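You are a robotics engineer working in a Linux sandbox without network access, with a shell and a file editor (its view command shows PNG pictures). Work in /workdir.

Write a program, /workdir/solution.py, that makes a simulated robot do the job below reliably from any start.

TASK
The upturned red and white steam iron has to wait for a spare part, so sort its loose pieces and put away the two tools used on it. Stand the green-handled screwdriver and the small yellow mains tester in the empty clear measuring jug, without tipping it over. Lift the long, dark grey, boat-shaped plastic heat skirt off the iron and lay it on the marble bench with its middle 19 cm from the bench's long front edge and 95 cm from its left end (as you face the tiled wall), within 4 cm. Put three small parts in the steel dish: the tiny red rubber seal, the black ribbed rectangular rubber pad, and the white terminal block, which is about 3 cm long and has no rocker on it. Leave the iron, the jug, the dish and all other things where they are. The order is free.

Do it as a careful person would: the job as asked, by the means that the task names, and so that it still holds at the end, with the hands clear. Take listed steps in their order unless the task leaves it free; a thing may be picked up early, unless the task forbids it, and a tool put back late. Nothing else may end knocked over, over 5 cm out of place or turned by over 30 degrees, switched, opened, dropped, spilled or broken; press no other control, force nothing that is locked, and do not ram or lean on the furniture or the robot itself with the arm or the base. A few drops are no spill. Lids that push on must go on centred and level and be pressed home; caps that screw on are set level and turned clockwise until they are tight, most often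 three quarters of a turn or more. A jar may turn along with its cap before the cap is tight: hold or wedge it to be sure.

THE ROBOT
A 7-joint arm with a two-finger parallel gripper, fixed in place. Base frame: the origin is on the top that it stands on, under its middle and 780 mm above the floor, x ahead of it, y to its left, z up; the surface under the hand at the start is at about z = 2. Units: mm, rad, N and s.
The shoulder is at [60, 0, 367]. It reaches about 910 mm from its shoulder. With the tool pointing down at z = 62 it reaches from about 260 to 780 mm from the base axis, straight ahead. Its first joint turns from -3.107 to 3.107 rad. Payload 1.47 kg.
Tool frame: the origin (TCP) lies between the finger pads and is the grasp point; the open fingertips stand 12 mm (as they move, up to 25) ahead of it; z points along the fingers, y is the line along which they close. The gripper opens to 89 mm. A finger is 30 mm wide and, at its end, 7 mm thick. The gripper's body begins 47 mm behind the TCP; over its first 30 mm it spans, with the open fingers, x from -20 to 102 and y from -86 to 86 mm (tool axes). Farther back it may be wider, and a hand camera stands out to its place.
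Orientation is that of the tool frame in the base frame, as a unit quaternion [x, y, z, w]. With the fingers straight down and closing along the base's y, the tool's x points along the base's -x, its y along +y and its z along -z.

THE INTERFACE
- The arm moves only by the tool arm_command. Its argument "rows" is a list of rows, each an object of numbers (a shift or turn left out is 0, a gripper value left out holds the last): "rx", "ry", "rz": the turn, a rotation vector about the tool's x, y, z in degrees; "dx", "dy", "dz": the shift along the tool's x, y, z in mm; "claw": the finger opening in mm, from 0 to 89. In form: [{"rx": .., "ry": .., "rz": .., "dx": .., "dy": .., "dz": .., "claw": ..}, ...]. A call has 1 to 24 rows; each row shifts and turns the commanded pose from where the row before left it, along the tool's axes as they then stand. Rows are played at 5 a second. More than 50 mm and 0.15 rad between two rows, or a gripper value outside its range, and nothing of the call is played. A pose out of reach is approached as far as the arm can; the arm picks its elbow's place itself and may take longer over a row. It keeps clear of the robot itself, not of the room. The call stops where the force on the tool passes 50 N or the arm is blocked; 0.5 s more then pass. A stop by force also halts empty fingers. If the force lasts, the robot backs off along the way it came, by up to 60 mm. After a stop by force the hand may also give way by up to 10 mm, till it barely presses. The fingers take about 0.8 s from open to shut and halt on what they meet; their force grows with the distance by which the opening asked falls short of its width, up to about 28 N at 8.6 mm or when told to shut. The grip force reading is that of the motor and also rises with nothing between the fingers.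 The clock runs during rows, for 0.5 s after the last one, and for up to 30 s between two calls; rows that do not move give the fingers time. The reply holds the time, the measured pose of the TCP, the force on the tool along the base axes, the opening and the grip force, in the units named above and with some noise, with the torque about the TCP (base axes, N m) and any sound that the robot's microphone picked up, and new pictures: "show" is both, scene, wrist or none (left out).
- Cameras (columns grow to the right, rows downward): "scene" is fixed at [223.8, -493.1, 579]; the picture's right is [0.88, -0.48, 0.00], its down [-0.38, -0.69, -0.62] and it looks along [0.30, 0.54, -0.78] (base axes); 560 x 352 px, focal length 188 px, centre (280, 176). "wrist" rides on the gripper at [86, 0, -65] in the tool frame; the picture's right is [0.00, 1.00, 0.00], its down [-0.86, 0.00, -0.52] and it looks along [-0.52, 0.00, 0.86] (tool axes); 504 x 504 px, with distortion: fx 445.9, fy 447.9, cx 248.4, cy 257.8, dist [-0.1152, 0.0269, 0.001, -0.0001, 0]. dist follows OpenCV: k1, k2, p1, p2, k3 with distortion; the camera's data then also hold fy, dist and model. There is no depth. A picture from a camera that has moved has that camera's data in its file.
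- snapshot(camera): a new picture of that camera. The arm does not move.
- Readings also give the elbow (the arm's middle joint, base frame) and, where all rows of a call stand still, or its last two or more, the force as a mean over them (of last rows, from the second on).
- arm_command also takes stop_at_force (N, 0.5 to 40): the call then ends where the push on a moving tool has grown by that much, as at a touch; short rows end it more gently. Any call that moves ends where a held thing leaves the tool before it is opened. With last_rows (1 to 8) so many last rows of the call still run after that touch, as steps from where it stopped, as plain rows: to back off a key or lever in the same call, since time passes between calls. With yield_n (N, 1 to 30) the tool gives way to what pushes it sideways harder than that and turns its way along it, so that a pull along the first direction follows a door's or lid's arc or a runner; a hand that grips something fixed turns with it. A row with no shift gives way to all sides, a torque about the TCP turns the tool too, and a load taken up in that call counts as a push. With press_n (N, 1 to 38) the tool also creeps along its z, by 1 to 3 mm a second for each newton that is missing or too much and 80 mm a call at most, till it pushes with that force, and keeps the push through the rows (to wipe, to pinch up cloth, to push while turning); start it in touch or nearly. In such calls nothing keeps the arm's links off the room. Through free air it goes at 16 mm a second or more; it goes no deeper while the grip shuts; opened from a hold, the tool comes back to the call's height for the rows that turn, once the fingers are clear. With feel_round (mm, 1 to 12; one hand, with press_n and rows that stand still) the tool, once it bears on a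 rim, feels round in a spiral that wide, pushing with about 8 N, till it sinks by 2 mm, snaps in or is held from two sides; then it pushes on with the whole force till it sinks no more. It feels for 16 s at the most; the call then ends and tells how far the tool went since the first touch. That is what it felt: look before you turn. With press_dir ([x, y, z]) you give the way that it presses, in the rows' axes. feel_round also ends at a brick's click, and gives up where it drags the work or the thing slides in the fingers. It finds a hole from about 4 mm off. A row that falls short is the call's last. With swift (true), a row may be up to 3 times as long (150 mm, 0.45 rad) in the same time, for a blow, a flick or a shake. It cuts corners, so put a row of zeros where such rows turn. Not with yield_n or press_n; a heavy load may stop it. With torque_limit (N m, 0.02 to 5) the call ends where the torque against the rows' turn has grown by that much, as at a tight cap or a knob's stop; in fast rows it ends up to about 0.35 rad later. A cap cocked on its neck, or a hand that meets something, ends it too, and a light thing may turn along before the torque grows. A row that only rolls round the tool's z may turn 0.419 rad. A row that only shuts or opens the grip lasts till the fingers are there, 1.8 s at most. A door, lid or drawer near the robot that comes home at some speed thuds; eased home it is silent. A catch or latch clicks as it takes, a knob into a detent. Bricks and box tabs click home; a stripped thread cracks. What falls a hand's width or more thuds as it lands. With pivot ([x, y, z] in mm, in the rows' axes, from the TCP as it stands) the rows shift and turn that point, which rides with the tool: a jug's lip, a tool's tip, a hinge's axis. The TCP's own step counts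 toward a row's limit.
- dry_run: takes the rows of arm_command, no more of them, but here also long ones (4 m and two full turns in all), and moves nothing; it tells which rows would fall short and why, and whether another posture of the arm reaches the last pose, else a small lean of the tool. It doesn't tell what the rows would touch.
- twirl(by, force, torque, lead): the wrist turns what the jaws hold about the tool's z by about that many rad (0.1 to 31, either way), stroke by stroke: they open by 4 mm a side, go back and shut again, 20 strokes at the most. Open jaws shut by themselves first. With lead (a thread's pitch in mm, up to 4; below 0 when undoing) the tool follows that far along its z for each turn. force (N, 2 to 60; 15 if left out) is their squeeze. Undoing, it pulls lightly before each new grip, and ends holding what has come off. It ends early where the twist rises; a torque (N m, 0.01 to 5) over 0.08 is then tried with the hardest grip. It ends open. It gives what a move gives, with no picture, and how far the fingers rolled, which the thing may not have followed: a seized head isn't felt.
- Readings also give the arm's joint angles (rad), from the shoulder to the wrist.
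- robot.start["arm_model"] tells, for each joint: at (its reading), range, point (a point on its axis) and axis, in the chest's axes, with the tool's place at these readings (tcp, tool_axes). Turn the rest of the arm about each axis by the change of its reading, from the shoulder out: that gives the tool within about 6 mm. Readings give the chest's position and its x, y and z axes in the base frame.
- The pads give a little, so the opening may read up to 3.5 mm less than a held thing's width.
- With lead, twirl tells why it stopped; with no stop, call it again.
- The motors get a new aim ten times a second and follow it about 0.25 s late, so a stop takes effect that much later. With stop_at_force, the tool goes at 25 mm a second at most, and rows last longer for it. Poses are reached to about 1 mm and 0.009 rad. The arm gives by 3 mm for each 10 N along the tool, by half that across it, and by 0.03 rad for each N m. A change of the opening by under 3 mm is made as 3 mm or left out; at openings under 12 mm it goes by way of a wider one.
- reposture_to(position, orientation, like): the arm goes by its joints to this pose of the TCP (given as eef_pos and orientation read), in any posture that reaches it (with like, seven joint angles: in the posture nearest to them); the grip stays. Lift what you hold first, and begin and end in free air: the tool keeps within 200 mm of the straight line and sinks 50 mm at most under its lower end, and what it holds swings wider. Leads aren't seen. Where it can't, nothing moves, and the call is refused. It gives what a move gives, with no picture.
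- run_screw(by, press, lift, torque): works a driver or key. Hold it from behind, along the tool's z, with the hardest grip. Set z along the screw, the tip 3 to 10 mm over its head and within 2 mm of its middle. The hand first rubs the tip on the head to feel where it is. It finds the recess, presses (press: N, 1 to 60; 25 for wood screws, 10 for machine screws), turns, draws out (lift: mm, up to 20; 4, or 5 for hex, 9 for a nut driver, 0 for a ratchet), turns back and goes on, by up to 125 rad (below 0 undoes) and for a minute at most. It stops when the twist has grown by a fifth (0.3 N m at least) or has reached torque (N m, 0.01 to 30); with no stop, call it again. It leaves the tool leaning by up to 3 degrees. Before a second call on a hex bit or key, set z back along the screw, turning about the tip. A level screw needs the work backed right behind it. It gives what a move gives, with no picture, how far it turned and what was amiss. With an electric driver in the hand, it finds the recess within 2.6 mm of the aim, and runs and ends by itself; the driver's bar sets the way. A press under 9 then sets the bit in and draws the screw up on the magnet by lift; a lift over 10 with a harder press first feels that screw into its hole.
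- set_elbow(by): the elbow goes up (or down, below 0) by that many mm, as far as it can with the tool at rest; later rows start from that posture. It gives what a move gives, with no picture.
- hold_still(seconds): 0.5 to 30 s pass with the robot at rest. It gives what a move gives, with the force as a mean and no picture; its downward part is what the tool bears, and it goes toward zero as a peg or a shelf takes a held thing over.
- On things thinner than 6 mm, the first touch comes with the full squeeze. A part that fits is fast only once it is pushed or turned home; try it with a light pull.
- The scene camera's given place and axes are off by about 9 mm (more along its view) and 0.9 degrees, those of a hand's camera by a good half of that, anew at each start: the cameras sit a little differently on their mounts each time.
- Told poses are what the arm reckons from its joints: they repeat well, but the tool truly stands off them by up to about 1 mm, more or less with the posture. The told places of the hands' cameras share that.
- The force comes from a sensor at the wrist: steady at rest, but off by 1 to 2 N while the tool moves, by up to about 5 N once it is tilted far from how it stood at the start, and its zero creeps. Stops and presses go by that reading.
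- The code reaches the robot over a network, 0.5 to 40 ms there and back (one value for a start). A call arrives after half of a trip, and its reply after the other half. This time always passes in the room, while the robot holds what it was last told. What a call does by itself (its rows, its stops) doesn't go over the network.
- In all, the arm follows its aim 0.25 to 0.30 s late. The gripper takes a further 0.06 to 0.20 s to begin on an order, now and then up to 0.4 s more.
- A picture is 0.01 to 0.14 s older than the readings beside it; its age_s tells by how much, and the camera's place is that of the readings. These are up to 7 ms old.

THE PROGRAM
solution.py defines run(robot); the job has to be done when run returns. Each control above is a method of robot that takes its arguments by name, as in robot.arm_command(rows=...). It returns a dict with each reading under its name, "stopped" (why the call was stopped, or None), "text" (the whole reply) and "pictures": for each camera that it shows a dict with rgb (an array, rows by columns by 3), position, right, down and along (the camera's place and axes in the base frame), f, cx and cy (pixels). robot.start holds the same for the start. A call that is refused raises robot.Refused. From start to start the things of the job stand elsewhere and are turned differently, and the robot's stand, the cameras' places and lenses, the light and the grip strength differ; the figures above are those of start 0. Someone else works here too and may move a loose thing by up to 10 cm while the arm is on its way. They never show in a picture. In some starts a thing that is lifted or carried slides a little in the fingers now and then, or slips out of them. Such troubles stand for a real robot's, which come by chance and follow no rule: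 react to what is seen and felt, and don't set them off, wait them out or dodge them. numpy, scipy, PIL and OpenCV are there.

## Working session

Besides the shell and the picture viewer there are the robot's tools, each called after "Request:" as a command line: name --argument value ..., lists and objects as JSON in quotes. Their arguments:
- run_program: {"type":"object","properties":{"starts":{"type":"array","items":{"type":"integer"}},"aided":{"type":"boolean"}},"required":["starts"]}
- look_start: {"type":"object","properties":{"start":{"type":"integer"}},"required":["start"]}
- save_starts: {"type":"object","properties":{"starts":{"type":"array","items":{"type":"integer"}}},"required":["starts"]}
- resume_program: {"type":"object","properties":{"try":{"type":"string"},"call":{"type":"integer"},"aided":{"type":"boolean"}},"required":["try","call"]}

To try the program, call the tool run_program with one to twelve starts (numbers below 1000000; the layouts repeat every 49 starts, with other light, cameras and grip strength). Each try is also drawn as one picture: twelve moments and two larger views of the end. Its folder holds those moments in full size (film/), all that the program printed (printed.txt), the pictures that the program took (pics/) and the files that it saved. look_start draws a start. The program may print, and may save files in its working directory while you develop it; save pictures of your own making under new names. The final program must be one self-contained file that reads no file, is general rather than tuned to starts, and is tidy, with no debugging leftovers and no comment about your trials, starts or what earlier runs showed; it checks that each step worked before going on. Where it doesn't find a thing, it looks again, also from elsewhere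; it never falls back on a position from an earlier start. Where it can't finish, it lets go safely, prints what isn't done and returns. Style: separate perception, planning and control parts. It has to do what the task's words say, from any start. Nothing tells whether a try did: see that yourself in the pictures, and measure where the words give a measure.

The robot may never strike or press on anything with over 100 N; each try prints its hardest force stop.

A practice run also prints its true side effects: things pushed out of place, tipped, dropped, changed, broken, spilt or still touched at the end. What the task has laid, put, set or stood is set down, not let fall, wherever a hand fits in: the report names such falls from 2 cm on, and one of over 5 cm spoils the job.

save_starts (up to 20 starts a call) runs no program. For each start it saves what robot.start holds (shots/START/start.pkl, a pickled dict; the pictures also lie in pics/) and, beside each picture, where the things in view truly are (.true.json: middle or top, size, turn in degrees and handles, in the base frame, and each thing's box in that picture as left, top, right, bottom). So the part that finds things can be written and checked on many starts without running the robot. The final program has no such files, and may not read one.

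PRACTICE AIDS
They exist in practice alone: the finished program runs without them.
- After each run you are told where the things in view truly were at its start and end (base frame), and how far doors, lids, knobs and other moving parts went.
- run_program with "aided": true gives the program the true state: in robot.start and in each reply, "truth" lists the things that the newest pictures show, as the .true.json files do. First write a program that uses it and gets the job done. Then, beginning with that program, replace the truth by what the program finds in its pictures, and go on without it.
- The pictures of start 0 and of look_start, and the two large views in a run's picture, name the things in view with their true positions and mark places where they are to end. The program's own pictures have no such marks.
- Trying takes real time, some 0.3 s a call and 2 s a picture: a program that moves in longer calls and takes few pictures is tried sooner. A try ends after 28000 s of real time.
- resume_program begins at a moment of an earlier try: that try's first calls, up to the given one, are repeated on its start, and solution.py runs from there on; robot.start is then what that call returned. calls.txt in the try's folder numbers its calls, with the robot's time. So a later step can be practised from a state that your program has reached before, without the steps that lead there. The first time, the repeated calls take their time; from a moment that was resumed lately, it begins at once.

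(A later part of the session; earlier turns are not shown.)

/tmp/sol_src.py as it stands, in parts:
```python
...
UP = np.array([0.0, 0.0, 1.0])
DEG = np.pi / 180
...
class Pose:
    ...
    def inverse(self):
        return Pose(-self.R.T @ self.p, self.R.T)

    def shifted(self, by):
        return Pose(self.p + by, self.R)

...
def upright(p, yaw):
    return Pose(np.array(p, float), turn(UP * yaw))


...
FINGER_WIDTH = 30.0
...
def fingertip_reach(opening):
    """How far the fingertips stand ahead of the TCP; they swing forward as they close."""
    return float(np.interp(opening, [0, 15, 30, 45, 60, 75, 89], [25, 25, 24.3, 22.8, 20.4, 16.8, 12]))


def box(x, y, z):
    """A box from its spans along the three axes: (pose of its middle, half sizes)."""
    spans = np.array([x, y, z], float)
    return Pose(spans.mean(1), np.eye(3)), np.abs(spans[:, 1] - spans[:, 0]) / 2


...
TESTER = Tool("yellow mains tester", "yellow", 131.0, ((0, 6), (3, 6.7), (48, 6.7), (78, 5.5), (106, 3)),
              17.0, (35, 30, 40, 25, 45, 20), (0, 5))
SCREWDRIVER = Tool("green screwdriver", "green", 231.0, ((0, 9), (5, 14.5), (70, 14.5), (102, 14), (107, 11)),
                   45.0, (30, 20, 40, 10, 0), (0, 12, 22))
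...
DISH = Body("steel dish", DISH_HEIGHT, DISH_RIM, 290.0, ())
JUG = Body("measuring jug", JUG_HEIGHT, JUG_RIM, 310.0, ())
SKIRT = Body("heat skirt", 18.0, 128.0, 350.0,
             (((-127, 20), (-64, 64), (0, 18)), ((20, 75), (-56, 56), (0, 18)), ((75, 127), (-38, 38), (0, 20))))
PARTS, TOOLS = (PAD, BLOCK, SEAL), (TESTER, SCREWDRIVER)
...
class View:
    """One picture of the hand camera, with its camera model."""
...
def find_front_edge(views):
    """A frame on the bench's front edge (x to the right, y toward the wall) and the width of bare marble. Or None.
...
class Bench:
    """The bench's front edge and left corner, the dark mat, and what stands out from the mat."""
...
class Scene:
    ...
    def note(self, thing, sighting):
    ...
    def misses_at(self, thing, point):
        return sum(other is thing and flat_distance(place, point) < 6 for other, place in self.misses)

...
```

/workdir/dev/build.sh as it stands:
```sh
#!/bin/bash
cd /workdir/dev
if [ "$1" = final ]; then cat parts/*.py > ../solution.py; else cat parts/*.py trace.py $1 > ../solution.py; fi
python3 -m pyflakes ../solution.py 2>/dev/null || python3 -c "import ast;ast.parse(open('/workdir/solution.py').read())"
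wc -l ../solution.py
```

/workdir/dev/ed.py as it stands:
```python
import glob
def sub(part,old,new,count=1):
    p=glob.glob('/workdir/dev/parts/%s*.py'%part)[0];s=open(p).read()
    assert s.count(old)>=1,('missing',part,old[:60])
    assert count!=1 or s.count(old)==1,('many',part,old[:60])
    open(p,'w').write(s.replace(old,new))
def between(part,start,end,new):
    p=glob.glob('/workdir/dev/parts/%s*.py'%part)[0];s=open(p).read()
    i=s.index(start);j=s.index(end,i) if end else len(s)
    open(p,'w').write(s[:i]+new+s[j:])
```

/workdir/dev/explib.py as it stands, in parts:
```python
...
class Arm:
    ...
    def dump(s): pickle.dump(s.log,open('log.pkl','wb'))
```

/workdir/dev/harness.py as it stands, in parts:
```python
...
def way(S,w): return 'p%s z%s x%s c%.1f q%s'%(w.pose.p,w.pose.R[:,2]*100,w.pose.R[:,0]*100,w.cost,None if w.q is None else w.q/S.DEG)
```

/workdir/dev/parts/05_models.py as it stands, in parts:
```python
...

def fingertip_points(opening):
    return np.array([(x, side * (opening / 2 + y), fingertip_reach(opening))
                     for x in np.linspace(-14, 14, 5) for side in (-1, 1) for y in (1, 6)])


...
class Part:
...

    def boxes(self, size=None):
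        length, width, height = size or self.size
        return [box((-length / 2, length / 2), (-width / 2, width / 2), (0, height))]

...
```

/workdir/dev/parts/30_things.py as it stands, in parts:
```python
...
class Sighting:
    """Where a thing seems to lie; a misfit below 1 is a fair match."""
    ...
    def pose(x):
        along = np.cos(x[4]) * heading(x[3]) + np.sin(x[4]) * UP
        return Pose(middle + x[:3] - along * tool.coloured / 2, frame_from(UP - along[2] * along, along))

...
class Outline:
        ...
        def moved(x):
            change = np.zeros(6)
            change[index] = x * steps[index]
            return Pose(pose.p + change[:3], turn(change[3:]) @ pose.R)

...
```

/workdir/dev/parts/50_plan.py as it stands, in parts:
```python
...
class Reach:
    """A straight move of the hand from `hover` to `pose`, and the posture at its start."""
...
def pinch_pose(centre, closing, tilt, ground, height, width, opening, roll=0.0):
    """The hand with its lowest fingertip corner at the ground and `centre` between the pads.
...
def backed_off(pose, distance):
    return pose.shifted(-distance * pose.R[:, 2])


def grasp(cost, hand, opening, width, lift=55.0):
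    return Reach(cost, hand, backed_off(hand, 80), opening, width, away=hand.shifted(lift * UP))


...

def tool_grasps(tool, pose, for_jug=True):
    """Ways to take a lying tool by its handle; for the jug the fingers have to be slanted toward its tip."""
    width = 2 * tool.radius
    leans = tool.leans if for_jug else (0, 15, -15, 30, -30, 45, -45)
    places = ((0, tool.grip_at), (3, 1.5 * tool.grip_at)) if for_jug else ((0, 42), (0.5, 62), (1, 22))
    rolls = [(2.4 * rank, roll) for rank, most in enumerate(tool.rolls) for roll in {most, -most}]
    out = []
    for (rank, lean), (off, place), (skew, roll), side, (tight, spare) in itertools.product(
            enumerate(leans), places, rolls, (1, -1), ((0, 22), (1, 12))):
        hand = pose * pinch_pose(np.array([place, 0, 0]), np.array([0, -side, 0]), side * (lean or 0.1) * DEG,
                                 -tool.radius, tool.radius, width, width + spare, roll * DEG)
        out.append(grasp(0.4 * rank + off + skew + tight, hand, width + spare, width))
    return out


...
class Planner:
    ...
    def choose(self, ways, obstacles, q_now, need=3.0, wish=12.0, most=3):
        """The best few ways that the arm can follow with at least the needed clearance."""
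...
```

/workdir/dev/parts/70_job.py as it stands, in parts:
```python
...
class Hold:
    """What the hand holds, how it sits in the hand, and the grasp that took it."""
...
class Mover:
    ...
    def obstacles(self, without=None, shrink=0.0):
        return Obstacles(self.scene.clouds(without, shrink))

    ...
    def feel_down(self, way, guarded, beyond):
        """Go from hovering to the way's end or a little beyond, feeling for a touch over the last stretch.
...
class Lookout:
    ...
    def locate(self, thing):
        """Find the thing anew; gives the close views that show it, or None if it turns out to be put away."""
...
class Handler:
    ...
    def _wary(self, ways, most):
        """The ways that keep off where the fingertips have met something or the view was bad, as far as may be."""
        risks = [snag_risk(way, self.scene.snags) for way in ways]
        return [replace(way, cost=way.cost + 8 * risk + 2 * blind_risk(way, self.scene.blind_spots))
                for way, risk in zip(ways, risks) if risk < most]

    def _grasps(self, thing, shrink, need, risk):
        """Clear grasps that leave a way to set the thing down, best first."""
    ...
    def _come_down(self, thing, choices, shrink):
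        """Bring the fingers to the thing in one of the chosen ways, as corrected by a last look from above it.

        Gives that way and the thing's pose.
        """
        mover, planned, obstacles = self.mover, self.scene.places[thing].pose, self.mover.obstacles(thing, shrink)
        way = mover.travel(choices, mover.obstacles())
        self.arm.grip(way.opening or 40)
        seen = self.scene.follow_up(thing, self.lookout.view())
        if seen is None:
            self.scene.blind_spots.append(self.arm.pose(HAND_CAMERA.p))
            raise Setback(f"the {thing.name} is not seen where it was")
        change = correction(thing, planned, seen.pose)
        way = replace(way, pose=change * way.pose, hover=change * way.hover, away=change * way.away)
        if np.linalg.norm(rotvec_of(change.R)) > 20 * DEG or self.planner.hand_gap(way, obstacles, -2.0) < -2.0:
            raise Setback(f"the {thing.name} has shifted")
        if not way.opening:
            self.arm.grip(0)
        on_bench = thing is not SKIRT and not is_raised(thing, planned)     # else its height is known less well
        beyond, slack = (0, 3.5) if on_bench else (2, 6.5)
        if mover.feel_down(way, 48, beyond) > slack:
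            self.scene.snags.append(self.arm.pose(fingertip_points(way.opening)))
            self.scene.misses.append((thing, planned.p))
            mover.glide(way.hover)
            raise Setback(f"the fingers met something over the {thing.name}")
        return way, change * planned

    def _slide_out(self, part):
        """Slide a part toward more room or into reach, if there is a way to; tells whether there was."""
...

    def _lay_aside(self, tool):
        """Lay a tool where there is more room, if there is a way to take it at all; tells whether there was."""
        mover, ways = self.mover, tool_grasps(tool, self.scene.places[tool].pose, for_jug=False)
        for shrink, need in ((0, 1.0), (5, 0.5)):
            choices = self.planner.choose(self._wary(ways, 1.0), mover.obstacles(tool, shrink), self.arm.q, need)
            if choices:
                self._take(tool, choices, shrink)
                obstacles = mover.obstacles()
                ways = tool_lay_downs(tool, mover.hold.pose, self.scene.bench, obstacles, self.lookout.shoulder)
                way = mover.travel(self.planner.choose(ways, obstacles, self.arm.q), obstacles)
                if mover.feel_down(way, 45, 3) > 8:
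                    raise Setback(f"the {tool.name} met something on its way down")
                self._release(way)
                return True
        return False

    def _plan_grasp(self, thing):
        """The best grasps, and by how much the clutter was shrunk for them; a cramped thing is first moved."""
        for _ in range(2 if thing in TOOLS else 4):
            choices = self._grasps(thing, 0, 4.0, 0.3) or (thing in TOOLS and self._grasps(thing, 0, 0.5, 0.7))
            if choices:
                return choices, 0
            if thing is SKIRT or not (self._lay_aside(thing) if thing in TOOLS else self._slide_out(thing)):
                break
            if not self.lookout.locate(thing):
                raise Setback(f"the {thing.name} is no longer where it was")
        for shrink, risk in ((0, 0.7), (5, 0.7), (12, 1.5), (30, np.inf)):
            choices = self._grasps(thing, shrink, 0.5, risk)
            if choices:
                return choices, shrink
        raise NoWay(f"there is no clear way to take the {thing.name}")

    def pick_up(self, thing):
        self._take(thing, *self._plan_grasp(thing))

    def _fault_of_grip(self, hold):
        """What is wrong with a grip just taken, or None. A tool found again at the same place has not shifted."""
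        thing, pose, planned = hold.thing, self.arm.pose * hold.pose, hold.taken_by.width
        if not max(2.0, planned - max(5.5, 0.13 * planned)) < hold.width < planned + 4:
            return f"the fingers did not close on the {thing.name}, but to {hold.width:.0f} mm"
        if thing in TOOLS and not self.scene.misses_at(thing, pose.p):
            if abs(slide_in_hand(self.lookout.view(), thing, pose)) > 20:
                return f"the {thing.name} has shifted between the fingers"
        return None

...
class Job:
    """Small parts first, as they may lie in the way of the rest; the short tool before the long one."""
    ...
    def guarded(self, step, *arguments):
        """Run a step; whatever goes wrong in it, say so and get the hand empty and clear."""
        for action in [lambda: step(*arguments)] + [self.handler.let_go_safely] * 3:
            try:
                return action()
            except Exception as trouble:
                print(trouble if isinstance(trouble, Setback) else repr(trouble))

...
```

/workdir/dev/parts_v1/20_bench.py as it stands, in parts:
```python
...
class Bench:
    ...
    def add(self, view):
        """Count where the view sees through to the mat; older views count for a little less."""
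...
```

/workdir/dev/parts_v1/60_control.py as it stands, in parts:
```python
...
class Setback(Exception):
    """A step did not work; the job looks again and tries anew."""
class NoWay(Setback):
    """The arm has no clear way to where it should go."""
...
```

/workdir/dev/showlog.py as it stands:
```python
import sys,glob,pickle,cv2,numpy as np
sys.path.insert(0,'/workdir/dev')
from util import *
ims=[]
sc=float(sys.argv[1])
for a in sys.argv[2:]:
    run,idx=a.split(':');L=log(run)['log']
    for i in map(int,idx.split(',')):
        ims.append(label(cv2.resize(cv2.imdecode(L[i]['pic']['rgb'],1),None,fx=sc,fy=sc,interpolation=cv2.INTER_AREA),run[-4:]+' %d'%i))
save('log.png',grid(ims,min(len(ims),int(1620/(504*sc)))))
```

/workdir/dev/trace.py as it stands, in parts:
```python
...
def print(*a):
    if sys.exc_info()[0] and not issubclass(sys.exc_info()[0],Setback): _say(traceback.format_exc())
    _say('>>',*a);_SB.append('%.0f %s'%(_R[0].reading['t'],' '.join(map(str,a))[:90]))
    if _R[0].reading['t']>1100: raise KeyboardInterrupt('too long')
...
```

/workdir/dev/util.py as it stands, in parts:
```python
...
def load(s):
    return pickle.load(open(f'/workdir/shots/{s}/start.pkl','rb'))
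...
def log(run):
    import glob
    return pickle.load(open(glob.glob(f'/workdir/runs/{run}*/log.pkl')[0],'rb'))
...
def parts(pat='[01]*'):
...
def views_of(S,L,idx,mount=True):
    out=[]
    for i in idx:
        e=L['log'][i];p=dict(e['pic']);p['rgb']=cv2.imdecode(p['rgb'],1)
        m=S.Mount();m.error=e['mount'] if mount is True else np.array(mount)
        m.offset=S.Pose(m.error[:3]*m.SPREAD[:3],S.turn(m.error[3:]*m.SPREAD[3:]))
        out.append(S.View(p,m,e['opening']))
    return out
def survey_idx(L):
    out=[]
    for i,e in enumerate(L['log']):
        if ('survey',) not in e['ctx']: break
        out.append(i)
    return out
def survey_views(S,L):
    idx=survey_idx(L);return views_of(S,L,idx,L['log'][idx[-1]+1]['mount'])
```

```bash
cd /workdir/dev; cat > e18.py <<'E'
Job.THINGS=TOOLS
_run=Job.run
def _r(self):
    m=self.mover;L=pickle.load(open('/workdir/dev/b1034.pkl','rb'))
    views=[View(p,self.lookout.mount,o) for p,o in L]
    self.scene.bench=Bench(*find_front_edge(views),views)
    self.scene.note(JUG,Sighting(upright((879,-75,2),0),0.3));self.scene.note(DISH,Sighting(upright((560,-20,2),0),0.3))
    lying=upright((722,-4,8.7),-91*DEG)
    hand=lying*pinch_pose(np.array([17.,0,0]),np.array([0,-1,0]),35*DEG,-6.7,6.7,13.4,25.4,0)
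    m.hold=Hold(TESTER,hand.inverse()*lying,None,m.arm.opening,grasp(0,hand,25.4,13.4))
    self.guarded(self.handler.set_down)
    _run(self)
Job.run=_r
E
python3 - <<'E'
import sys;sys.path.insert(0,'/workdir/dev')
from util import *
L=pickle.load(open('/workdir/runs/047_start1034/log.pkl','rb'))
out=[]
for i in survey_idx(L):
    e=L['log'][i];p=dict(e['pic']);p['rgb']=cv2.imdecode(p['rgb'],1);out.append((p,e['opening']))
pickle.dump(out,open('/workdir/dev/b1034.pkl','wb'))
E
./build.sh e18.py
```

```text
2526 ../solution.py
```

Request:
resume_program --try "047_start1034" --call 143 --aided true

```text
start 1034: the program ran to its end; ended at 633 s after 353 calls; force stops 0; side effects: none; picture: runs/048_start1034/film.png
truly, at the start (base frame, mm): green screwdriver middle [443.0, 70.0, 17.0], turned 90.0 degrees; measuring jug middle [893.0, -75.0, 75.0], turned 0.0 degrees; yellow mains tester middle [725.0, -71.0, 9.0], turned 0.0 degrees; iron heat skirt middle [584.0, 332.0, 161.0], turned 147.0 degrees; bench front strip top [700.0, -243.0, 0.0], turned 0.0 degrees; steel parts dish middle [560.0, -20.0, 23.0], turned 0.0 degrees; black ribbed rubber pad middle [821.0, -298.0, 6.0], turned 143.0 degrees; terminal block middle [790.0, 71.0, 8.0], turned -26.0 degrees; large fibre router back antenna middle [420.0, 424.0, 90.0], turned to 17.7 degrees (shut 18.0, open 95.0); round modem antenna middle [485.0, 554.0, 143.0], turned to 85.1 degrees (shut 85.0, open 95.0); skirt's neutral contact middle [649.0, 266.0, 153.0], slid to -0.0 (shut 0.0, open 2.0); large fibre router middle [254.0, 335.0, 51.0], turned 50.0 degrees; skirt screw middle [409.0, 352.0, 30.0], turned -105.0 degrees; skirt's live contact middle [670.0, 300.0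, 153.0], slid to -0.0 (shut 0.0, open 2.0); iron plug middle [485.0, 386.0, 46.0], turned -124.0 degrees; bit case lid middle [450.0, 229.0, 39.0], turned to -0.0 degrees (shut 0.0, open 165.0)
truly, at the end (base frame, mm): green screwdriver middle [660.0, 46.0, 17.0], turned 78.0 degrees; measuring jug middle [893.0, -75.0, 75.0], turned 0.0 degrees; yellow mains tester middle [873.0, -72.0, 49.0], turned 65.0 degrees; iron heat skirt middle [584.0, 332.0, 161.0], turned 147.0 degrees; bench front strip top [700.0, -243.0, 0.0], turned 0.0 degrees; steel parts dish middle [559.0, -19.0, 23.0], turned -1.0 degrees; black ribbed rubber pad middle [585.0, -20.0, 22.0], turned 89.0 degrees; terminal block middle [546.0, 7.0, 22.0], turned 89.0 degrees; black rag middle [975.0, 126.0, 19.0], its own corners [[810.0, 112.0, 5.0], [1125.0, 36.0, 5.0], [1124.0, 156.0, 5.0], [832.0, 229.0, 29.0]], 56% lying open; iron soleplate middle [685.0, 163.0, 35.0], turned -123.0 degrees
truly, parts that move: large fibre router back antenna turns from 18 (shut) to 95 (open) degrees: 17.7 at the start, 17.7 to 17.7 on the way, 17.7 at the end; round modem antenna turns from 85 (shut) to 95 (open) degrees: 85.1 at the start, 85.1 to 85.1 on the way, 85.1 at the end; skirt's neutral contact slides from 0 (shut) to 2 (open) mm: -0 at the start, -0 to -0 on the way, -0 at the end; skirt's live contact slides from 0 (shut) to 2 (open) mm: -0 at the start, -0 to -0 on the way, -0 at the end; bit case lid turns from 0 (shut) to 165 (open) degrees: -0 at the start, -0 to -0 on the way, -0 at the end; pliers handle turns from 0 (shut) to 32 (open) degrees: 0 at the start, 0 to 0 on the way, 0 at the end; steel terminal screw turns from 0 (shut) to 1080 (open) degrees: 0 at the start, 0 to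 0 on the way, 0 at the end; large fibre router front antenna turns from 4 (shut) to 95 (open) degrees: 4.4 at the start, 4.4 to 4.4 on the way, 4.4 at the end
288 the green screwdriver slipped from the fingers | 314 the fingers met something over the green screwdriver | 335 the fingers met something over the green screwdriver | 354 the fingers met something over the green screwdriver | 387 there is no clear way to take the green screwdriver | 460 the green screwdriver was not found | ...13 | 626 there is no clear way to take the green screwdriver | 632 Not done: the green screwdriver is not seen in its place. cpu 74
```

```bash
cd /workdir/dev; export OMP_NUM_THREADS=1; cut -c1-190 ../runs/048_start1034/trace.txt | head -75
```

```text
  192 sight measuring jug #0 x1: (891 -70 2) 0° m0.25 ERR (-2 5) 
  199   !! swung #1 (31 -0 49) -> (-22 -0 77) true (-25 0 81)
  205 sight measuring jug #2 x1: (889 -71 2) 0° m0.28 ERR (-4 4) 
  207   follow #3: (892 -71 2) 0° m0.28 ERR (-1 4) 
  218   down p(849 -72 149) z(43 -4 -90) x(89 -17 43) c4.8 q(-5 53 -0 50 0 51 5) short 3.2 
  228   space yellow (873 -72 44) tilt 128 m0.81 ends (84 19) raised True true ([873.0, -72.0, 49.0], 129)
  228 sight yellow #5 x2: None 
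  233 sight measuring jug #7 x2: (894 -73 2) -0° m0.40 ERR (1 2) 
  233   in jug #7 yellow: tilt 44 {'centre': [873.0, -72.0, 49.0], 'tilt': 129} 
  257 leads heat skirt: (586 329 150) 148° m0.48 ERR (2 -3) 
  257 leads black rubber pad:  
  257 leads white terminal block:  
  257 leads red rubber seal:  
  257 leads green screwdriver: (442 72 16) 1° m0.32 ERR (-1 2) 
  257 survey done, mat (284 258) edge (2 -370 -0) 0.3 mount [ 0.7  0.2  1.7  0.9 -0.4  1.1] 
  264   space green (442 70 16) tilt 91 m0.43 ends (17 16) raised False true ([443.0, 70.0, 17.0], 90)
  264 sight green #17 x2: (442 70 16) 0° m0.34 ERR (-1 -0) 
  264   grasps 8 (0, 4.0, 0.3) 
  278   follow #18: (443 69 16) -0° m0.29 ERR (0 -1) 
  282   down p(368 69 30) z(34 -0 -94) x(-94 1 -34) c6.3 q(22 3 -17 158 -139 1 -35) short 0.6 
  284   slide #19 green 0 true 1
  285   holds w 29.2 [4s]
  287   !! stop the held thing left the tool; the commanded pose is now the measured one (582 52 157) f [0.3, -0.2, 0.0]
  288 >> the green screwdriver slipped from the fingers
  298   space green (660 45 14) tilt 94 m0.65 ends (23 15) raised False true ([660.0, 46.0, 17.0], 90)
  298 sight green #21 x2: (658 45 16) -12° m0.31 ERR (-2 -1) 
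  298   grasps 0 (0, 4.0, 0.3) 
  298   grasps 8 (0, 0.5, 0.7) [6s]
  309   follow #22: (658 46 16) -12° m0.36 ERR (-2 -0) 
  313   down p(582 63 30) z(49 -11 -87) x(85 -19 50) c7.6 q(11 25 -7 129 -113 6 130) short 14.3 
  314 >> the fingers met something over the green screwdriver
  321   space green (660 45 12) tilt 96 m0.53 ends (24 13) raised False true ([660.0, 46.0, 17.0], 90)
  321 sight green #24 x2: (658 46 16) -12° m0.34 ERR (-2 -0) 
  321   grasps 0 (0, 4.0, 0.3) 
  321   grasps 8 (0, 0.5, 0.7) 
  330   follow #25: (660 44 16) -15° m0.73 ERR (-0 -2) 
  334   down p(582 56 38) z(57 18 -80) x(79 -41 46) c15.3 q(-8 30 0 147 -31 -34 41) short 16.8 
  335 >> the fingers met something over the green screwdriver
  342   space green (660 45 12) tilt 95 m0.51 ends (23 13) raised False true ([660.0, 46.0, 17.0], 90)
  342 sight green #27 x2: (658 46 16) -12° m0.33 ERR (-2 -0) 
  342   grasps 0 (0, 4.0, 0.3) 
  342   grasps 0 (0, 0.5, 0.7) 
  349   follow #28: (658 46 16) -12° m0.33 ERR (-2 -0) 
  353   down p(573 55 38) z(-42 42 -80) x(89 0 -46) c17.0 q(-6 56 -1 72 23 83 -10) short 21.3 
  354 >> the fingers met something over the green screwdriver
  360 sight measuring jug #30 x2: (893 -75 2) 0° m0.38 ERR (0 -0) 
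  360   in jug #30 yellow: tilt 43 {'centre': [873.0, -72.0, 49.0], 'tilt': 129} 
  367   space green (660 45 12) tilt 95 m0.52 ends (23 13) raised False true ([660.0, 46.0, 17.0], 90)
  367 sight green #32 x2: None 
  373 sight measuring jug #34 x2: (893 -75 2) 0° m0.38 ERR (0 -0) 
  373   in jug #34 green: False {'centre': [660.0, 46.0, 17.0], 'tilt': 90} 
  379   in jug #37 green: False {'centre': [660.0, 46.0, 17.0], 'tilt': 90} 
  379   in jug #37 green: False {'centre': [660.0, 46.0, 17.0], 'tilt': 90} 
  379   in jug #37 green: False {'centre': [660.0, 46.0, 17.0], 'tilt': 90} 
  387   space green (660 45 12) tilt 95 m0.72 ends (23 13) raised False true ([660.0, 46.0, 17.0], 90)
  387 sight green #39 x2: (660 44 16) -16° m0.67 ERR (0 -2) 
  387   grasps 0 (0, 4.0, 0.3) 
  387   grasps 0 (0, 0.5, 0.7) 
  387   grasps 0 (0, 0.5, 0.7) 
  387   grasps 0 (5, 0.5, 0.7) 
  387   grasps 0 (12, 0.5, 1.5) 
  387   grasps 0 (30, 0.5, inf) 
  387 >> there is no clear way to take the green screwdriver
  394   space green (660 45 12) tilt 96 m0.53 ends (23 13) raised False true ([660.0, 46.0, 17.0], 90)
  394 sight green #41 x2: None 
  400 sight measuring jug #43 x2: (893 -76 2) 1° m0.42 ERR (0 -1) 
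  400   in jug #43 green: False {'centre': [660.0, 46.0, 17.0], 'tilt': 90} 
  407   in jug #46 green: False {'centre': [660.0, 46.0, 17.0], 'tilt': 90} 
  407   in jug #46 green: False {'centre': [660.0, 46.0, 17.0], 'tilt': 90} 
  407   in jug #46 green: False {'centre': [660.0, 46.0, 17.0], 'tilt': 90} 
  416   space green (660 44 12) tilt 95 m0.67 ends (22 13) raised False true ([660.0, 46.0, 17.0], 90)
  416 sight green #48 x2: None 
  423 leads green screwdriver: (658 46 16) -12° m0.31 ERR (-2 -0) 
  430   space green (660 45 12) tilt 95 m0.51 ends (23 13) raised False true ([660.0, 46.0, 17.0], 90)
  430 sight green #52 x2: None 
```

```bash
cd /workdir/dev; export OMP_NUM_THREADS=1; python3 showlog.py 0.9 048_start1034:20,21,22,25,28,3
```

```text
(no output)
```

View /workdir/view/log.png

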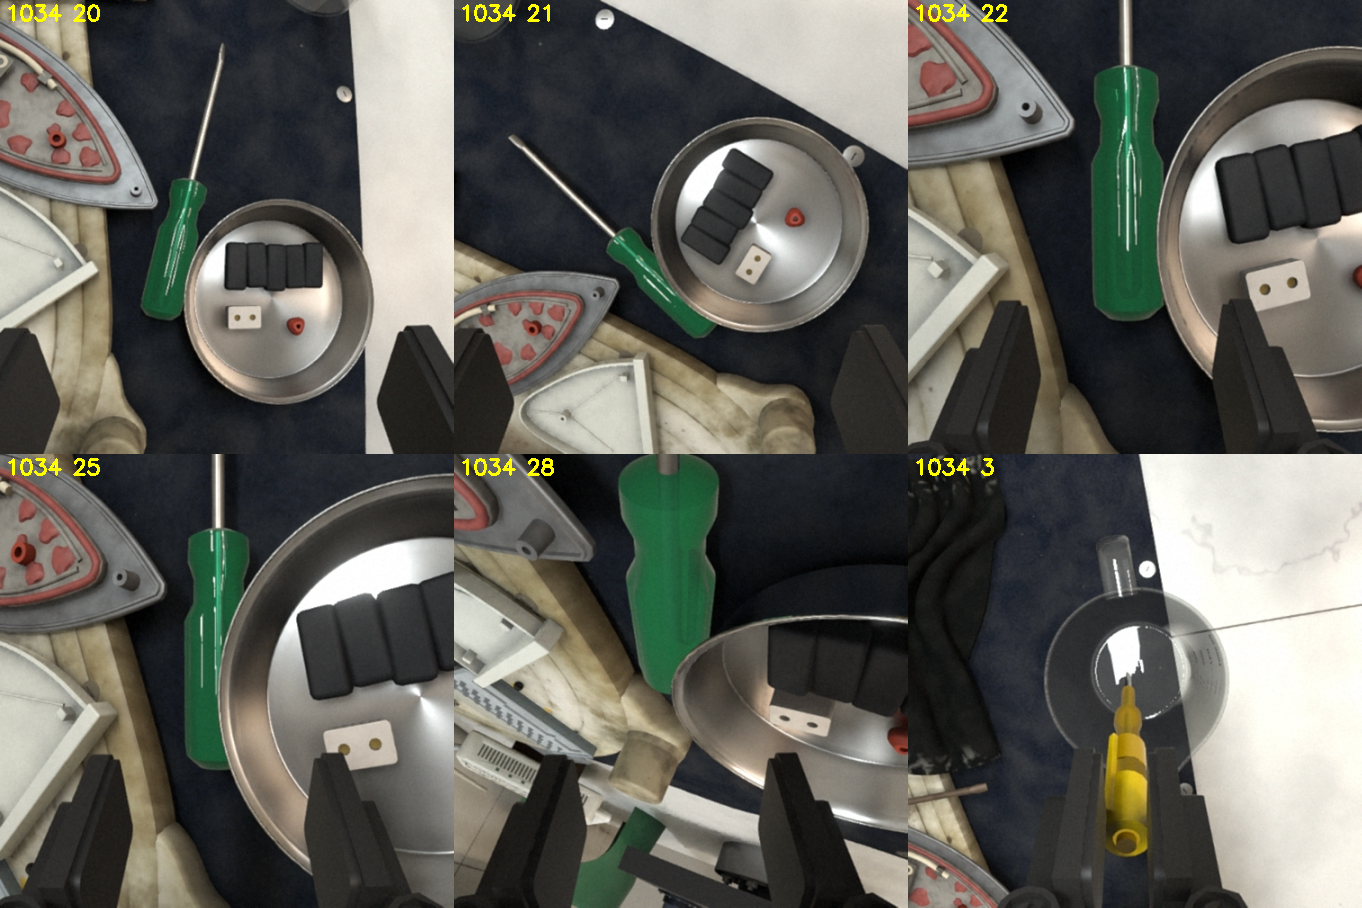

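```bash
cd /workdir/dev; sed -n '/^def lowest/,$p' parts/40_kinematics.py; grep -n "def lowest\|def gap_to" -A8 parts/00_head.py parts/05_models.py | head -40; cat parts/60_control.py; grep -n "" ../runs/048_start1034/calls.txt | awk '$2>284 && $2<300' 
```

```text
def lowest(boxes):
    return min(float(pose.p[2] - np.abs(pose.R[2]) @ half) for pose, half in boxes)


def gap_to_segment(a, b, points):
    if not len(points):
        return np.inf
    share = np.clip((points - a) @ (b - a) / ((b - a) @ (b - a)), 0, 1)
    return float(np.sqrt(((points - a - share[:, None] * (b - a)) ** 2).sum(1).min()))


class Obstacles:
    """Points that the hand, its load and the arm have to keep clear of."""

    STAND = np.vstack([BASE_PLATE[BASE_PLATE[:, 2] > 30], COLUMN])

    def __init__(self, clouds):
        self.points = np.vstack([np.empty((0, 3))] + list(clouds))
        self.tree = spatial.cKDTree(self.points)

    def near(self, centre, radius):
        return self.points[self.tree.query_ball_point(centre, radius)]

    def gap(self, boxes, within=60.0):
        """The boxes' clearance, told up to the given distance."""
        return min([within] + [gap_to_points([b], self.near(b[0].p, np.linalg.norm(b[1]) + within)) for b in boxes])

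    def hand_gap(self, pose, opening, load=(), within=30.0):
        """Clearance of the hand and its load; for the palm also that from the bench and the stand."""
        palm = placed(pose, palm_boxes(opening))
        front = placed(pose, finger_boxes(opening) + list(load))
        gap = min(self.gap(palm + front, within), lowest(palm) - 8)
        if np.hypot(pose.p[0], pose.p[1]) < 520:
            gap = min(gap, gap_to_points(palm + front, self.STAND) - 14)
        return gap

    def arm_gap(self, kinematics, q):
        """Clearance of the wrist and forearm from the things and the stand, and of the elbow from the mast."""
        p, R, joints, _ = (a[0] for a in kinematics.forward(q))
        elbow, wrist, flange, back = joints[3], joints[4], joints[6], p - 255 * R[:, 2]
        points = self.near(wrist, 300)
        forearm = wrist + 0.6 * (elbow - wrist)
        links = ((flange, back, 42), (back, wrist, 48), (wrist, forearm, 55))
        gaps = [gap_to_segment(a, b, points) - r for a, b, r in links]
        gaps += [gap_to_segment(a, b, self.STAND) - r - 25 for a, b, r in links[:2]]
        gaps += [min(a[2], b[2]) - r - 10 for a, b, r in links]
        gaps += [flat_distance(joint, MAST) - 145 for joint in (joints[2], elbow, wrist)]
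        return min(gaps)


# ======================================================================================
# Control
# ======================================================================================

class Setback(Exception):
    """A step did not work; the job looks again and tries anew."""


class NoWay(Setback):
    """The arm has no clear way to where it should go."""


class Arm:
    """Moves the arm and the fingers, and keeps the newest readings."""

    def __init__(self, robot):
        self.robot = robot
        self.reading = robot.start

    @property
    def pose(self):
        axes = Rotation.from_quat(self.reading["orientation"]).as_matrix()
        return Pose(np.array(self.reading["eef_pos"], float), axes)

    @property
    def q(self):
        return np.array(self.reading["joint angles"], float)

    @property
    def opening(self):
        return float(self.reading["grip_width"])

    def _note(self, reply):
        self.reading = reply
        return reply["stopped"]

    def _play(self, poses, **options):
        """Take the hand through the poses, one to a row; gives why it ended early, or None."""
        rows = []
        for last, pose in zip([self.pose] + poses, poses):
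            step = last.inverse() * pose
            values = np.r_[step.p, rotvec_of(step.R) / DEG].tolist()
            rows.append(dict(zip(("dx", "dy", "dz", "rx", "ry", "rz"), values)))
        for first in range(0, len(rows), 24):
            stop = self._note(self.robot.arm_command(rows=rows[first:first + 24], **options))
            if stop:
                return stop
        return None

    @staticmethod
    def _line(start, goal, speed):
        count = int(max(np.linalg.norm(goal.p - start.p) / (speed / 5), start.angle_to(goal) / 0.1)) + 1
        return [start.toward(goal, (i + 1) / count) for i in range(count)]

    def glide(self, goal, speed=150.0, guard=None):
        """Move the hand in a straight line; gives why it ended early, or None."""
        return self._play(self._line(self.pose, goal, speed), **({"stop_at_force": guard} if guard else {}))

    def rub(self, goal, force):
        """Move the hand slowly over a level surface that it keeps pressing down on."""
        return self._play(self._line(self.pose, goal, 15.0), press_n=force, press_dir=(-UP @ self.pose.R).tolist())

    def swing(self, kinematics, q):
        """Go by the joints to the posture; where the robot won't, lead the hand along the same way."""
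        pose = kinematics.pose(q)
        try:
            return self._note(self.robot.reposture_to(
                position=pose.p.tolist(), orientation=Rotation.from_matrix(pose.R).as_quat().tolist(), like=q.tolist()))
        except self.robot.Refused:
            marks = [self.pose] + [kinematics.pose(between) for between in np.linspace(self.q, q, 5)[1:]]
            return self._play([step for a, b in zip(marks, marks[1:]) for step in self._line(a, b, 180.0)])

    def grip(self, opening):
        self._note(self.robot.arm_command(rows=[{"claw": float(np.clip(opening, 0, WIDE_OPEN))}]))

    def wait(self, seconds):
        self._note(self.robot.hold_still(seconds=seconds))

    def picture(self):
        return self.robot.snapshot(camera="wrist")["pictures"]["wrist"]


215:215 285.1 s arm_command
216:216 287.1 s reposture_to
217:217 288.3 s hold_still
218:218 289.9 s reposture_to
219:219 291.3 s reposture_to
220:220 292.7 s reposture_to
221:221 294.4 s arm_command
222:222 294.5 s snapshot
223:223 296.2 s reposture_to
224:224 297.5 s reposture_to
225:225 297.5 s snapshot
```

```bash
cd /workdir/dev; export OMP_NUM_THREADS=1; python3 - <<'E'
from ed import *
sub('05','''def fingertip_points(opening):''','''def closing_boxes(opening, width):
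    """The room that the fingertips pass through as they close on something of that width."""
    tip = fingertip_reach(opening)
    return [box((-15, 15), (side * width / 2, side * opening / 2), (tip - 20, tip)) for side in (-1, 1)]


def fingertip_points(opening):''')
sub('05','''    def boxes(self, size=None):
        thick, r =''','''    def thickness(self, place):
        """Its width between fingers that take it at that place."""
        return 2 * np.interp(place + FINGER_WIDTH / 2 * np.array([-1, 0, 1]), *np.transpose(self.handle), right=3).max()

    def boxes(self, size=None):
        thick, r =''')
sub('50','''    return Reach(cost, hand, backed_off(hand, 80), opening, width, away=hand.shifted(lift * UP))''',
'''    return Reach(cost, hand, backed_off(hand, 80), opening, width, closing_boxes(opening, width),
                 hand.shifted(lift * UP))''')
between('50','def tool_grasps','        hand = pose * pinch_pose(np.array([place','''def tool_grasps(tool, pose, for_jug=True):
    """Ways to take a lying tool; for the jug it has to be by the handle, with the fingers slanted toward its tip."""
    leans = tool.leans if for_jug else (0, 15, -15, 30, -30, 45, -45)
    anywhere = [(rank / 2, place) for rank, place in enumerate((42, 62, 22, 90, 130, 160)) if place < tool.length - 35]
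    places = ((0, tool.grip_at), (3, 1.5 * tool.grip_at)) if for_jug else anywhere
    rolls = [(2.4 * rank, roll) for rank, most in enumerate(tool.rolls) for roll in {most, -most}]
    out = []
    for (rank, lean), (off, place), (skew, roll), side, (tight, spare) in itertools.product(
            enumerate(leans), places, rolls, (1, -1), ((0, 22), (1, 12))):
        width = tool.thickness(place)
''')
sub('70','''        if thing in TOOLS and not self.scene.misses_at(thing, pose.p):''','''        if thing in TOOLS and planned > thing.radius and not self.scene.misses_at(thing, pose.p):''')
E
cat parts/*.py | awk 'length>120'
cat > e17.py <<'E'
Job.THINGS=TOOLS
_ji=Job.__init__
def _init(self,robot):
    _ji(self,robot);self.scene.lost_at[TESTER]=np.array(JUGAT,float);self.scene.lost_at[SCREWDRIVER]=np.array(LOST,float)
Job.__init__=_init
JUGAT=(880,-75,10);LOST=(620,50,10)
E
./build.sh e17.py
```

```text
2531 ../solution.py
```

Request:
resume_program --try "048_start1034" --call 222 --aided true

```text
start 1034: the program ran to its end; ended at 460 s after 125 calls; force stops 0; side effects: none; picture: runs/049_start1034/film.png
truly, at the start (base frame, mm): green screwdriver middle [443.0, 70.0, 17.0], turned 90.0 degrees; measuring jug middle [893.0, -75.0, 75.0], turned 0.0 degrees; yellow mains tester middle [725.0, -71.0, 9.0], turned 0.0 degrees; iron heat skirt middle [584.0, 332.0, 161.0], turned 147.0 degrees; bench front strip top [700.0, -243.0, 0.0], turned 0.0 degrees; steel parts dish middle [560.0, -20.0, 23.0], turned 0.0 degrees; black ribbed rubber pad middle [821.0, -298.0, 6.0], turned 143.0 degrees; terminal block middle [790.0, 71.0, 8.0], turned -26.0 degrees; large fibre router back antenna middle [420.0, 424.0, 90.0],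 turned to 17.7 degrees (shut 18.0, open 95.0); round modem antenna middle [485.0, 554.0, 143.0], turned to 85.1 degrees (shut 85.0, open 95.0); skirt's neutral contact middle [649.0, 266.0, 153.0], slid to -0.0 (shut 0.0, open 2.0); large fibre router middle [254.0, 335.0, 51.0], turned 50.0 degrees; skirt screw middle [409.0, 352.0, 30.0], turned -105.0 degrees; skirt's live contact middle [670.0, 300.0, 153.0], slid to -0.0 (shut 0.0, open 2.0); iron plug middle [485.0, 386.0, 46.0], turned -124.0 degrees; bit case lid middle [450.0, 229.0, 39.0], turned to -0.0 degrees (shut 0.0, open 165.0)
truly, at the end (base frame, mm): green screwdriver middle [520.0, 93.0, 26.0], turned -131.0 degrees; measuring jug middle [893.0, -75.0, 75.0], turned 0.0 degrees; yellow mains tester middle [873.0, -68.0, 49.0], turned 100.0 degrees; iron heat skirt middle [584.0, 332.0, 161.0], turned 147.0 degrees; bench front strip top [700.0, -243.0, 0.0], turned 0.0 degrees; steel parts dish middle [560.0, -20.0, 23.0], turned 0.0 degrees; black ribbed rubber pad middle [585.0, -19.0, 22.0], turned 91.0 degrees; terminal block middle [543.0, 5.0, 22.0], turned 91.0 degrees; black rag middle [975.0, 126.0, 19.0], its own corners [[810.0, 112.0, 5.0], [1125.0, 36.0, 5.0], [1124.0, 156.0, 5.0], [832.0, 229.0, 29.0]], 56% lying open; iron soleplate middle [686.0, 163.0, 35.0], turned -122.0 degrees
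truly, parts that move: large fibre router back antenna turns from 18 (shut) to 95 (open) degrees: 17.7 at the start, 17.7 to 17.7 on the way, 17.7 at the end; round modem antenna turns from 85 (shut) to 95 (open) degrees: 85.1 at the start, 85.1 to 85.1 on the way, 85.1 at the end; skirt's neutral contact slides from 0 (shut) to 2 (open) mm: -0 at the start, -0 to -0 on the way, -0 at the end; skirt's live contact slides from 0 (shut) to 2 (open) mm: -0 at the start, -0 to -0 on the way, -0 at the end; bit case lid turns from 0 (shut) to 165 (open) degrees: -0 at the start, -0 to -0 on the way, -0 at the end; pliers handle turns from 0 (shut) to 32 (open) degrees: 0 at the start, 0 to 0 on the way, 0 at the end; large fibre router front antenna turns from 4 (shut) to 95 (open) degrees: 4.4 at the start, 4.4 to 4.4 on the way, 4.4 at the end; steel terminal screw turns from 0 (shut) to 1080 (open) degrees: 0 at the start, 0 to 0 on the way, 0 at the end
344 there is no clear way to take the green screwdriver | 353 there is no clear way to take the green screwdriver | 362 there is no clear way to take the green screwdriver | 371 there is no clear way to take the green screwdriver | 385 there is no clear way to take the green screwdriver | 393 there is no clear way to take the green screwdriver | ...13 | 451 there is no clear way to take the green screwdriver | 460 Not done: the green screwdriver is not seen in its place. cpu 51
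```

```bash
cd /workdir/dev; export OMP_NUM_THREADS=1; cut -c1-190 ../runs/049_start1034/trace.txt | sed -n 9,32p; python3 showlog.py 1.0 049_start1034:17,18
```

```text
  318 survey done, mat (288 258) edge (0 -370 -0) 0.1 mount [ 0.8 -0.1  1.5  0.7 -0.5  0.8] [4s]
  323 sight steel dish #8 x1: (562 -21 2) 0° m0.07 ERR (2 -1) 
  329 sight measuring jug #10 x2: (894 -75 2) 0° m0.42 ERR (1 -0) 
  334   space yellow (872 -68 44) tilt 125 m0.95 ends (82 21) raised True true ([873.0, -68.0, 49.0], 130)
  334 sight yellow #12 x2: None 
  338 sight measuring jug #14 x2: (894 -75 2) 0° m0.39 ERR (1 -0) 
  338   in jug #14 yellow: tilt 44 {'centre': [873.0, -68.0, 49.0], 'tilt': 130} 
  344   space green (521 92 22) tilt 90 m0.52 ends (21 22) raised False true ([520.0, 93.0, 26.0], 86)
  344 sight green #16 x2: (521 91 16) 153° m0.33 ERR (1 -2) 
  344   grasps 0 (0, 4.0, 0.3) 
  344   grasps 0 (0, 0.5, 0.7) 
  344   grasps 0 (0, 0.5, 0.7) 
  344   grasps 0 (5, 0.5, 0.7) 
  344   grasps 0 (12, 0.5, 1.5) 
  344   grasps 0 (30, 0.5, inf) 
  344 >> there is no clear way to take the green screwdriver
  353   space green (520 92 25) tilt 86 m0.75 ends (18 25) raised False true ([520.0, 93.0, 26.0], 86)
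  353 sight green #18 x2: (521 91 16) 153° m0.33 ERR (1 -2) 
  353   grasps 0 (0, 4.0, 0.3) 
  353   grasps 0 (0, 0.5, 0.7) 
  353   grasps 0 (0, 0.5, 0.7) 
  353   grasps 0 (5, 0.5, 0.7) 
  353   grasps 0 (12, 0.5, 1.5) 
  353   grasps 0 (30, 0.5, inf) 
```

View /workdir/view/log.png

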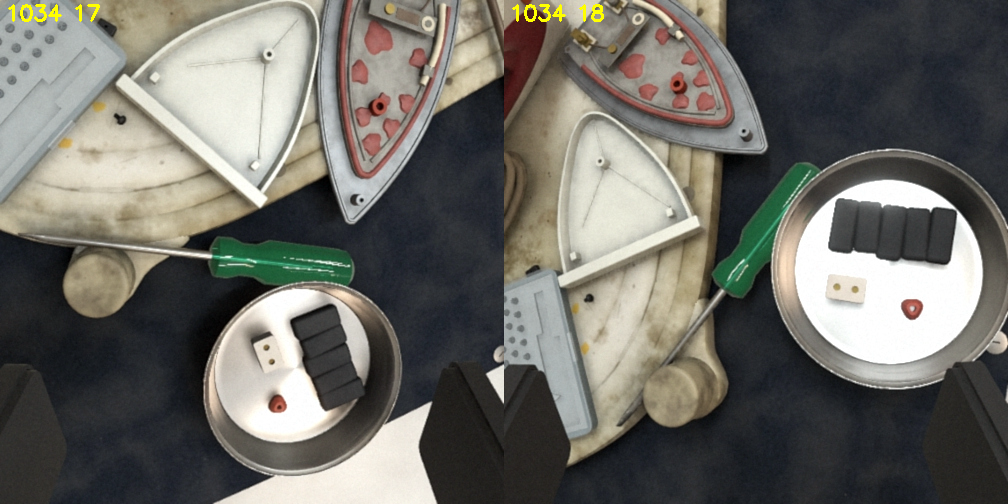

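```bash
cd /workdir/dev; export OMP_NUM_THREADS=1; sed -n '/^class Bench/,$p' parts/20_bench.py; cat > t71.py <<'E'
from harness import *
S=parts('[0-9]*')
L=pickle.load(open('/workdir/runs/049_start1034/log.pkl','rb'))
j=S.Job(types.SimpleNamespace(start=L['start']));sc=j.scene
V=survey_views(S,L);sc.bench=S.Bench(*S.find_front_edge(V),V)
for v in views_of(S,L,range(8,17)): sc.bench.add(v)
sc.note(S.DISH,S.Sighting(S.upright((562,-21,2),0),.1));sc.note(S.JUG,S.Sighting(S.upright((880,-75,2),0),.1))
T=S.SCREWDRIVER
for name,c,yaw in (('B',(521,91,16.5),153),('A',(658,46,16.5),-12)):
  p=S.upright(c,yaw*S.DEG)*S.upright((-115.5,0,0),0);sc.note(T,S.Sighting(p,.3))
  ways=S.tool_grasps(T,p,False)
  for shrink in (0,5,12,30):
    obs=j.mover.obstacles(T,shrink);t=time.time()
    ch=j.mover.planner.choose(ways,obs,j.mover.arm.q,0.5)
    print(name,shrink,'%.1fs'%(time.time()-t),[(round(float(p.inverse()(w.pose([0,0,15]))[0])),round(w.cost,1),int(w.opening)) for w in ch],ch and way(S,ch[0]))
E
python3 t71.py
```

```text
class Bench:
    """The bench's front edge and left corner, the dark mat, and what stands out from the mat."""

    LEVELS = (14.0, 20.0, 26.0, 32.0, 38.0)
    BARE_DEPTH, UNCHARTED_HEIGHT = 560.0, 300.0     # beside the mat, the hand keeps high from this depth on

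    def __init__(self, edge, bare, views):
        self.edge, self.corner = edge, None
        self.mat_corner = np.array([find_mat_start(edge, bare, views), bare])
        self.chart = Chart(edge, self.mat_corner + (28, 16), (1100, 960), 4.0)
        self.seen = np.zeros((len(self.LEVELS),) + self.chart.shape, np.float32)
        self.open = np.zeros_like(self.seen)
        left = self.mat_corner[0] - 40
        self.limits = edge(box_points([box((-300, 1000), (WORK_DEPTH, WORK_DEPTH), (0, 800)),
                                       box((left - 350, left), (self.BARE_DEPTH + 40, WORK_DEPTH),
                                           (0, self.UNCHARTED_HEIGHT))], 30))
        for view in views:
            self.add(view)

    def add(self, view):
        """Count where the view sees through to the mat; older views count for a little less."""
        dark = mat_coloured(view)
        for level, seen, free in zip(self.LEVELS, self.seen, self.open):
            pixels = view.project(self.chart.at(level))
            shown = view.contains(pixels)
            seen[shown] = 0.97 * seen[shown] + 1
            free[shown] = 0.97 * free[shown] + read_at(dark, pixels)[shown]

    def _into_mat(self, point):
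        return float((self.edge.inverse()(point)[:2] - self.mat_corner).min())

    def ground(self, point):
        """The height of the mat or the marble under the point."""
        return MAT_TOP * (self._into_mat(point) > 0)

    def on_marble(self, point):
        return -15 < self.edge.inverse()(point)[1] < self.BARE_DEPTH and self._into_mat(point) < 16

    def clutter(self, shrink=0.0):
        """Points round whatever hides the mat from every side: low at its outline, higher farther in."""
        solid = ndimage.binary_fill_holes(((self.seen > 0) & (self.open < 0.18 * self.seen)).any(0))
        labels, _ = ndimage.label(solid, np.ones((3, 3)))
        solid &= np.bincount(labels.ravel())[labels] * self.chart.step ** 2 > 4000
        depth = ndimage.distance_transform_edt(solid) * self.chart.step - shrink
        solid &= depth > 0
        top = self.chart.ground + np.clip(18 + 0.6 * depth, 48, 125)[..., None] * UP
        outline = solid & (depth < 1.5 * self.chart.step)
        return np.vstack([top[::2, ::2][solid[::2, ::2]]] + [self.chart.at(z)[outline] for z in (12, 24, 36, 48)])


B 0 0.6s [] []
B 5 0.6s [] []
B 12 0.6s [] []
B 30 0.7s [(130, 4.9, 18), (130, 5.2, 28), (130, 5.2, 28)] p[511.  96.  30.] z[-23.  12. -97.] x[ 86. -44. -26.] c4.9 q[  9.  30.  -2. 114.  12.  49.  25.]
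A 0 0.4s [(130, 3.2, 28), (160, 3.3, 28), (160, 3.5, 28)] p[672.  43.  27.] z[   0.   -0. -100.] x[ 98. -21.   0.] c3.2 q[ 4. 44.  0. 91. -0. 45. 16.]
A 5 0.4s [(130, 2.8, 28), (160, 3.3, 28), (160, 3.5, 28)] p[672.  43.  27.] z[   0.   -0. -100.] x[ 98. -21.   0.] c2.8 q[ 4. 44.  0. 91. -0. 45. 16.]
A 12 0.4s [(130, 2.7, 28), (130, 3.0, 28), (130, 3.0, 28)] p[672.  43.  27.] z[   0.   -0. -100.] x[ 98. -21.   0.] c2.7 q[ 4. 44.  0. 91. -0. 45. 16.]
A 30 0.4s [(130, 2.7, 28), (130, 2.9, 28), (130, 3.0, 28)] p[672.  43.  27.] z[   0.   -0. -100.] x[ 98. -21.   0.] c2.7 q[ 4. 44.  0. 91. -0. 45. 16.]
```

```bash
cd /workdir/dev; export OMP_NUM_THREADS=1; python3 - <<'E'
from ed import *
sub('70','''        if mover.feel_down(way, 48, beyond) > slack:
''','''        if thing in TOOLS and way.width < thing.radius:     # a thin shaft may rest on something
            slack = 30
        if mover.feel_down(way, np.inf if shrink else 48, beyond) > slack:
''')
sub('70','''        for shrink, need in ((0, 1.0), (5, 0.5)):
            choices = self.planner.choose(self._wary(ways, 1.0), mover.obstacles(tool, shrink), self.arm.q, need)
''','''        for shrink in shrinks:
            choices = self.planner.choose(self._wary(ways, 1.0), mover.obstacles(tool, shrink), self.arm.q, need=0.7)
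''')
sub('70','def _lay_aside(self, tool):','def _lay_aside(self, tool, shrinks):')
between('70','    def _plan_grasp(self, thing):','    def pick_up','''    def _plan_grasp(self, thing):
        """The best grasps, and by how much the clutter was shrunk for them; a cramped thing is first moved."""
        for _ in range(2 if thing in TOOLS else 4):
            choices = self._grasps(thing, 0, 4.0, 0.3) or (thing in TOOLS and self._grasps(thing, 0, 0.5, 0.7))
            if choices:
                return choices, 0
            if thing is SKIRT or not (self._lay_aside(thing, (0, 5)) if thing in TOOLS else self._slide_out(thing)):
                break
            if not self.lookout.locate(thing):
                raise Setback(f"the {thing.name} is no longer where it was")
        for shrink, risk in ((0, 0.7), (5, 0.7), (12, 1.5), (30, np.inf)):
            choices = self._grasps(thing, shrink, 0.5, risk)
            if choices:
                return choices, shrink
            if thing in TOOLS and shrink > 5 and self._lay_aside(thing, (shrink,)):
                raise Setback(f"the {thing.name} had to be laid aside first")
        raise NoWay(f"there is no clear way to take the {thing.name}")

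''')
E
cat parts/*.py | awk 'length>120'; ./build.sh e17.py
```

```text
2535 ../solution.py
```

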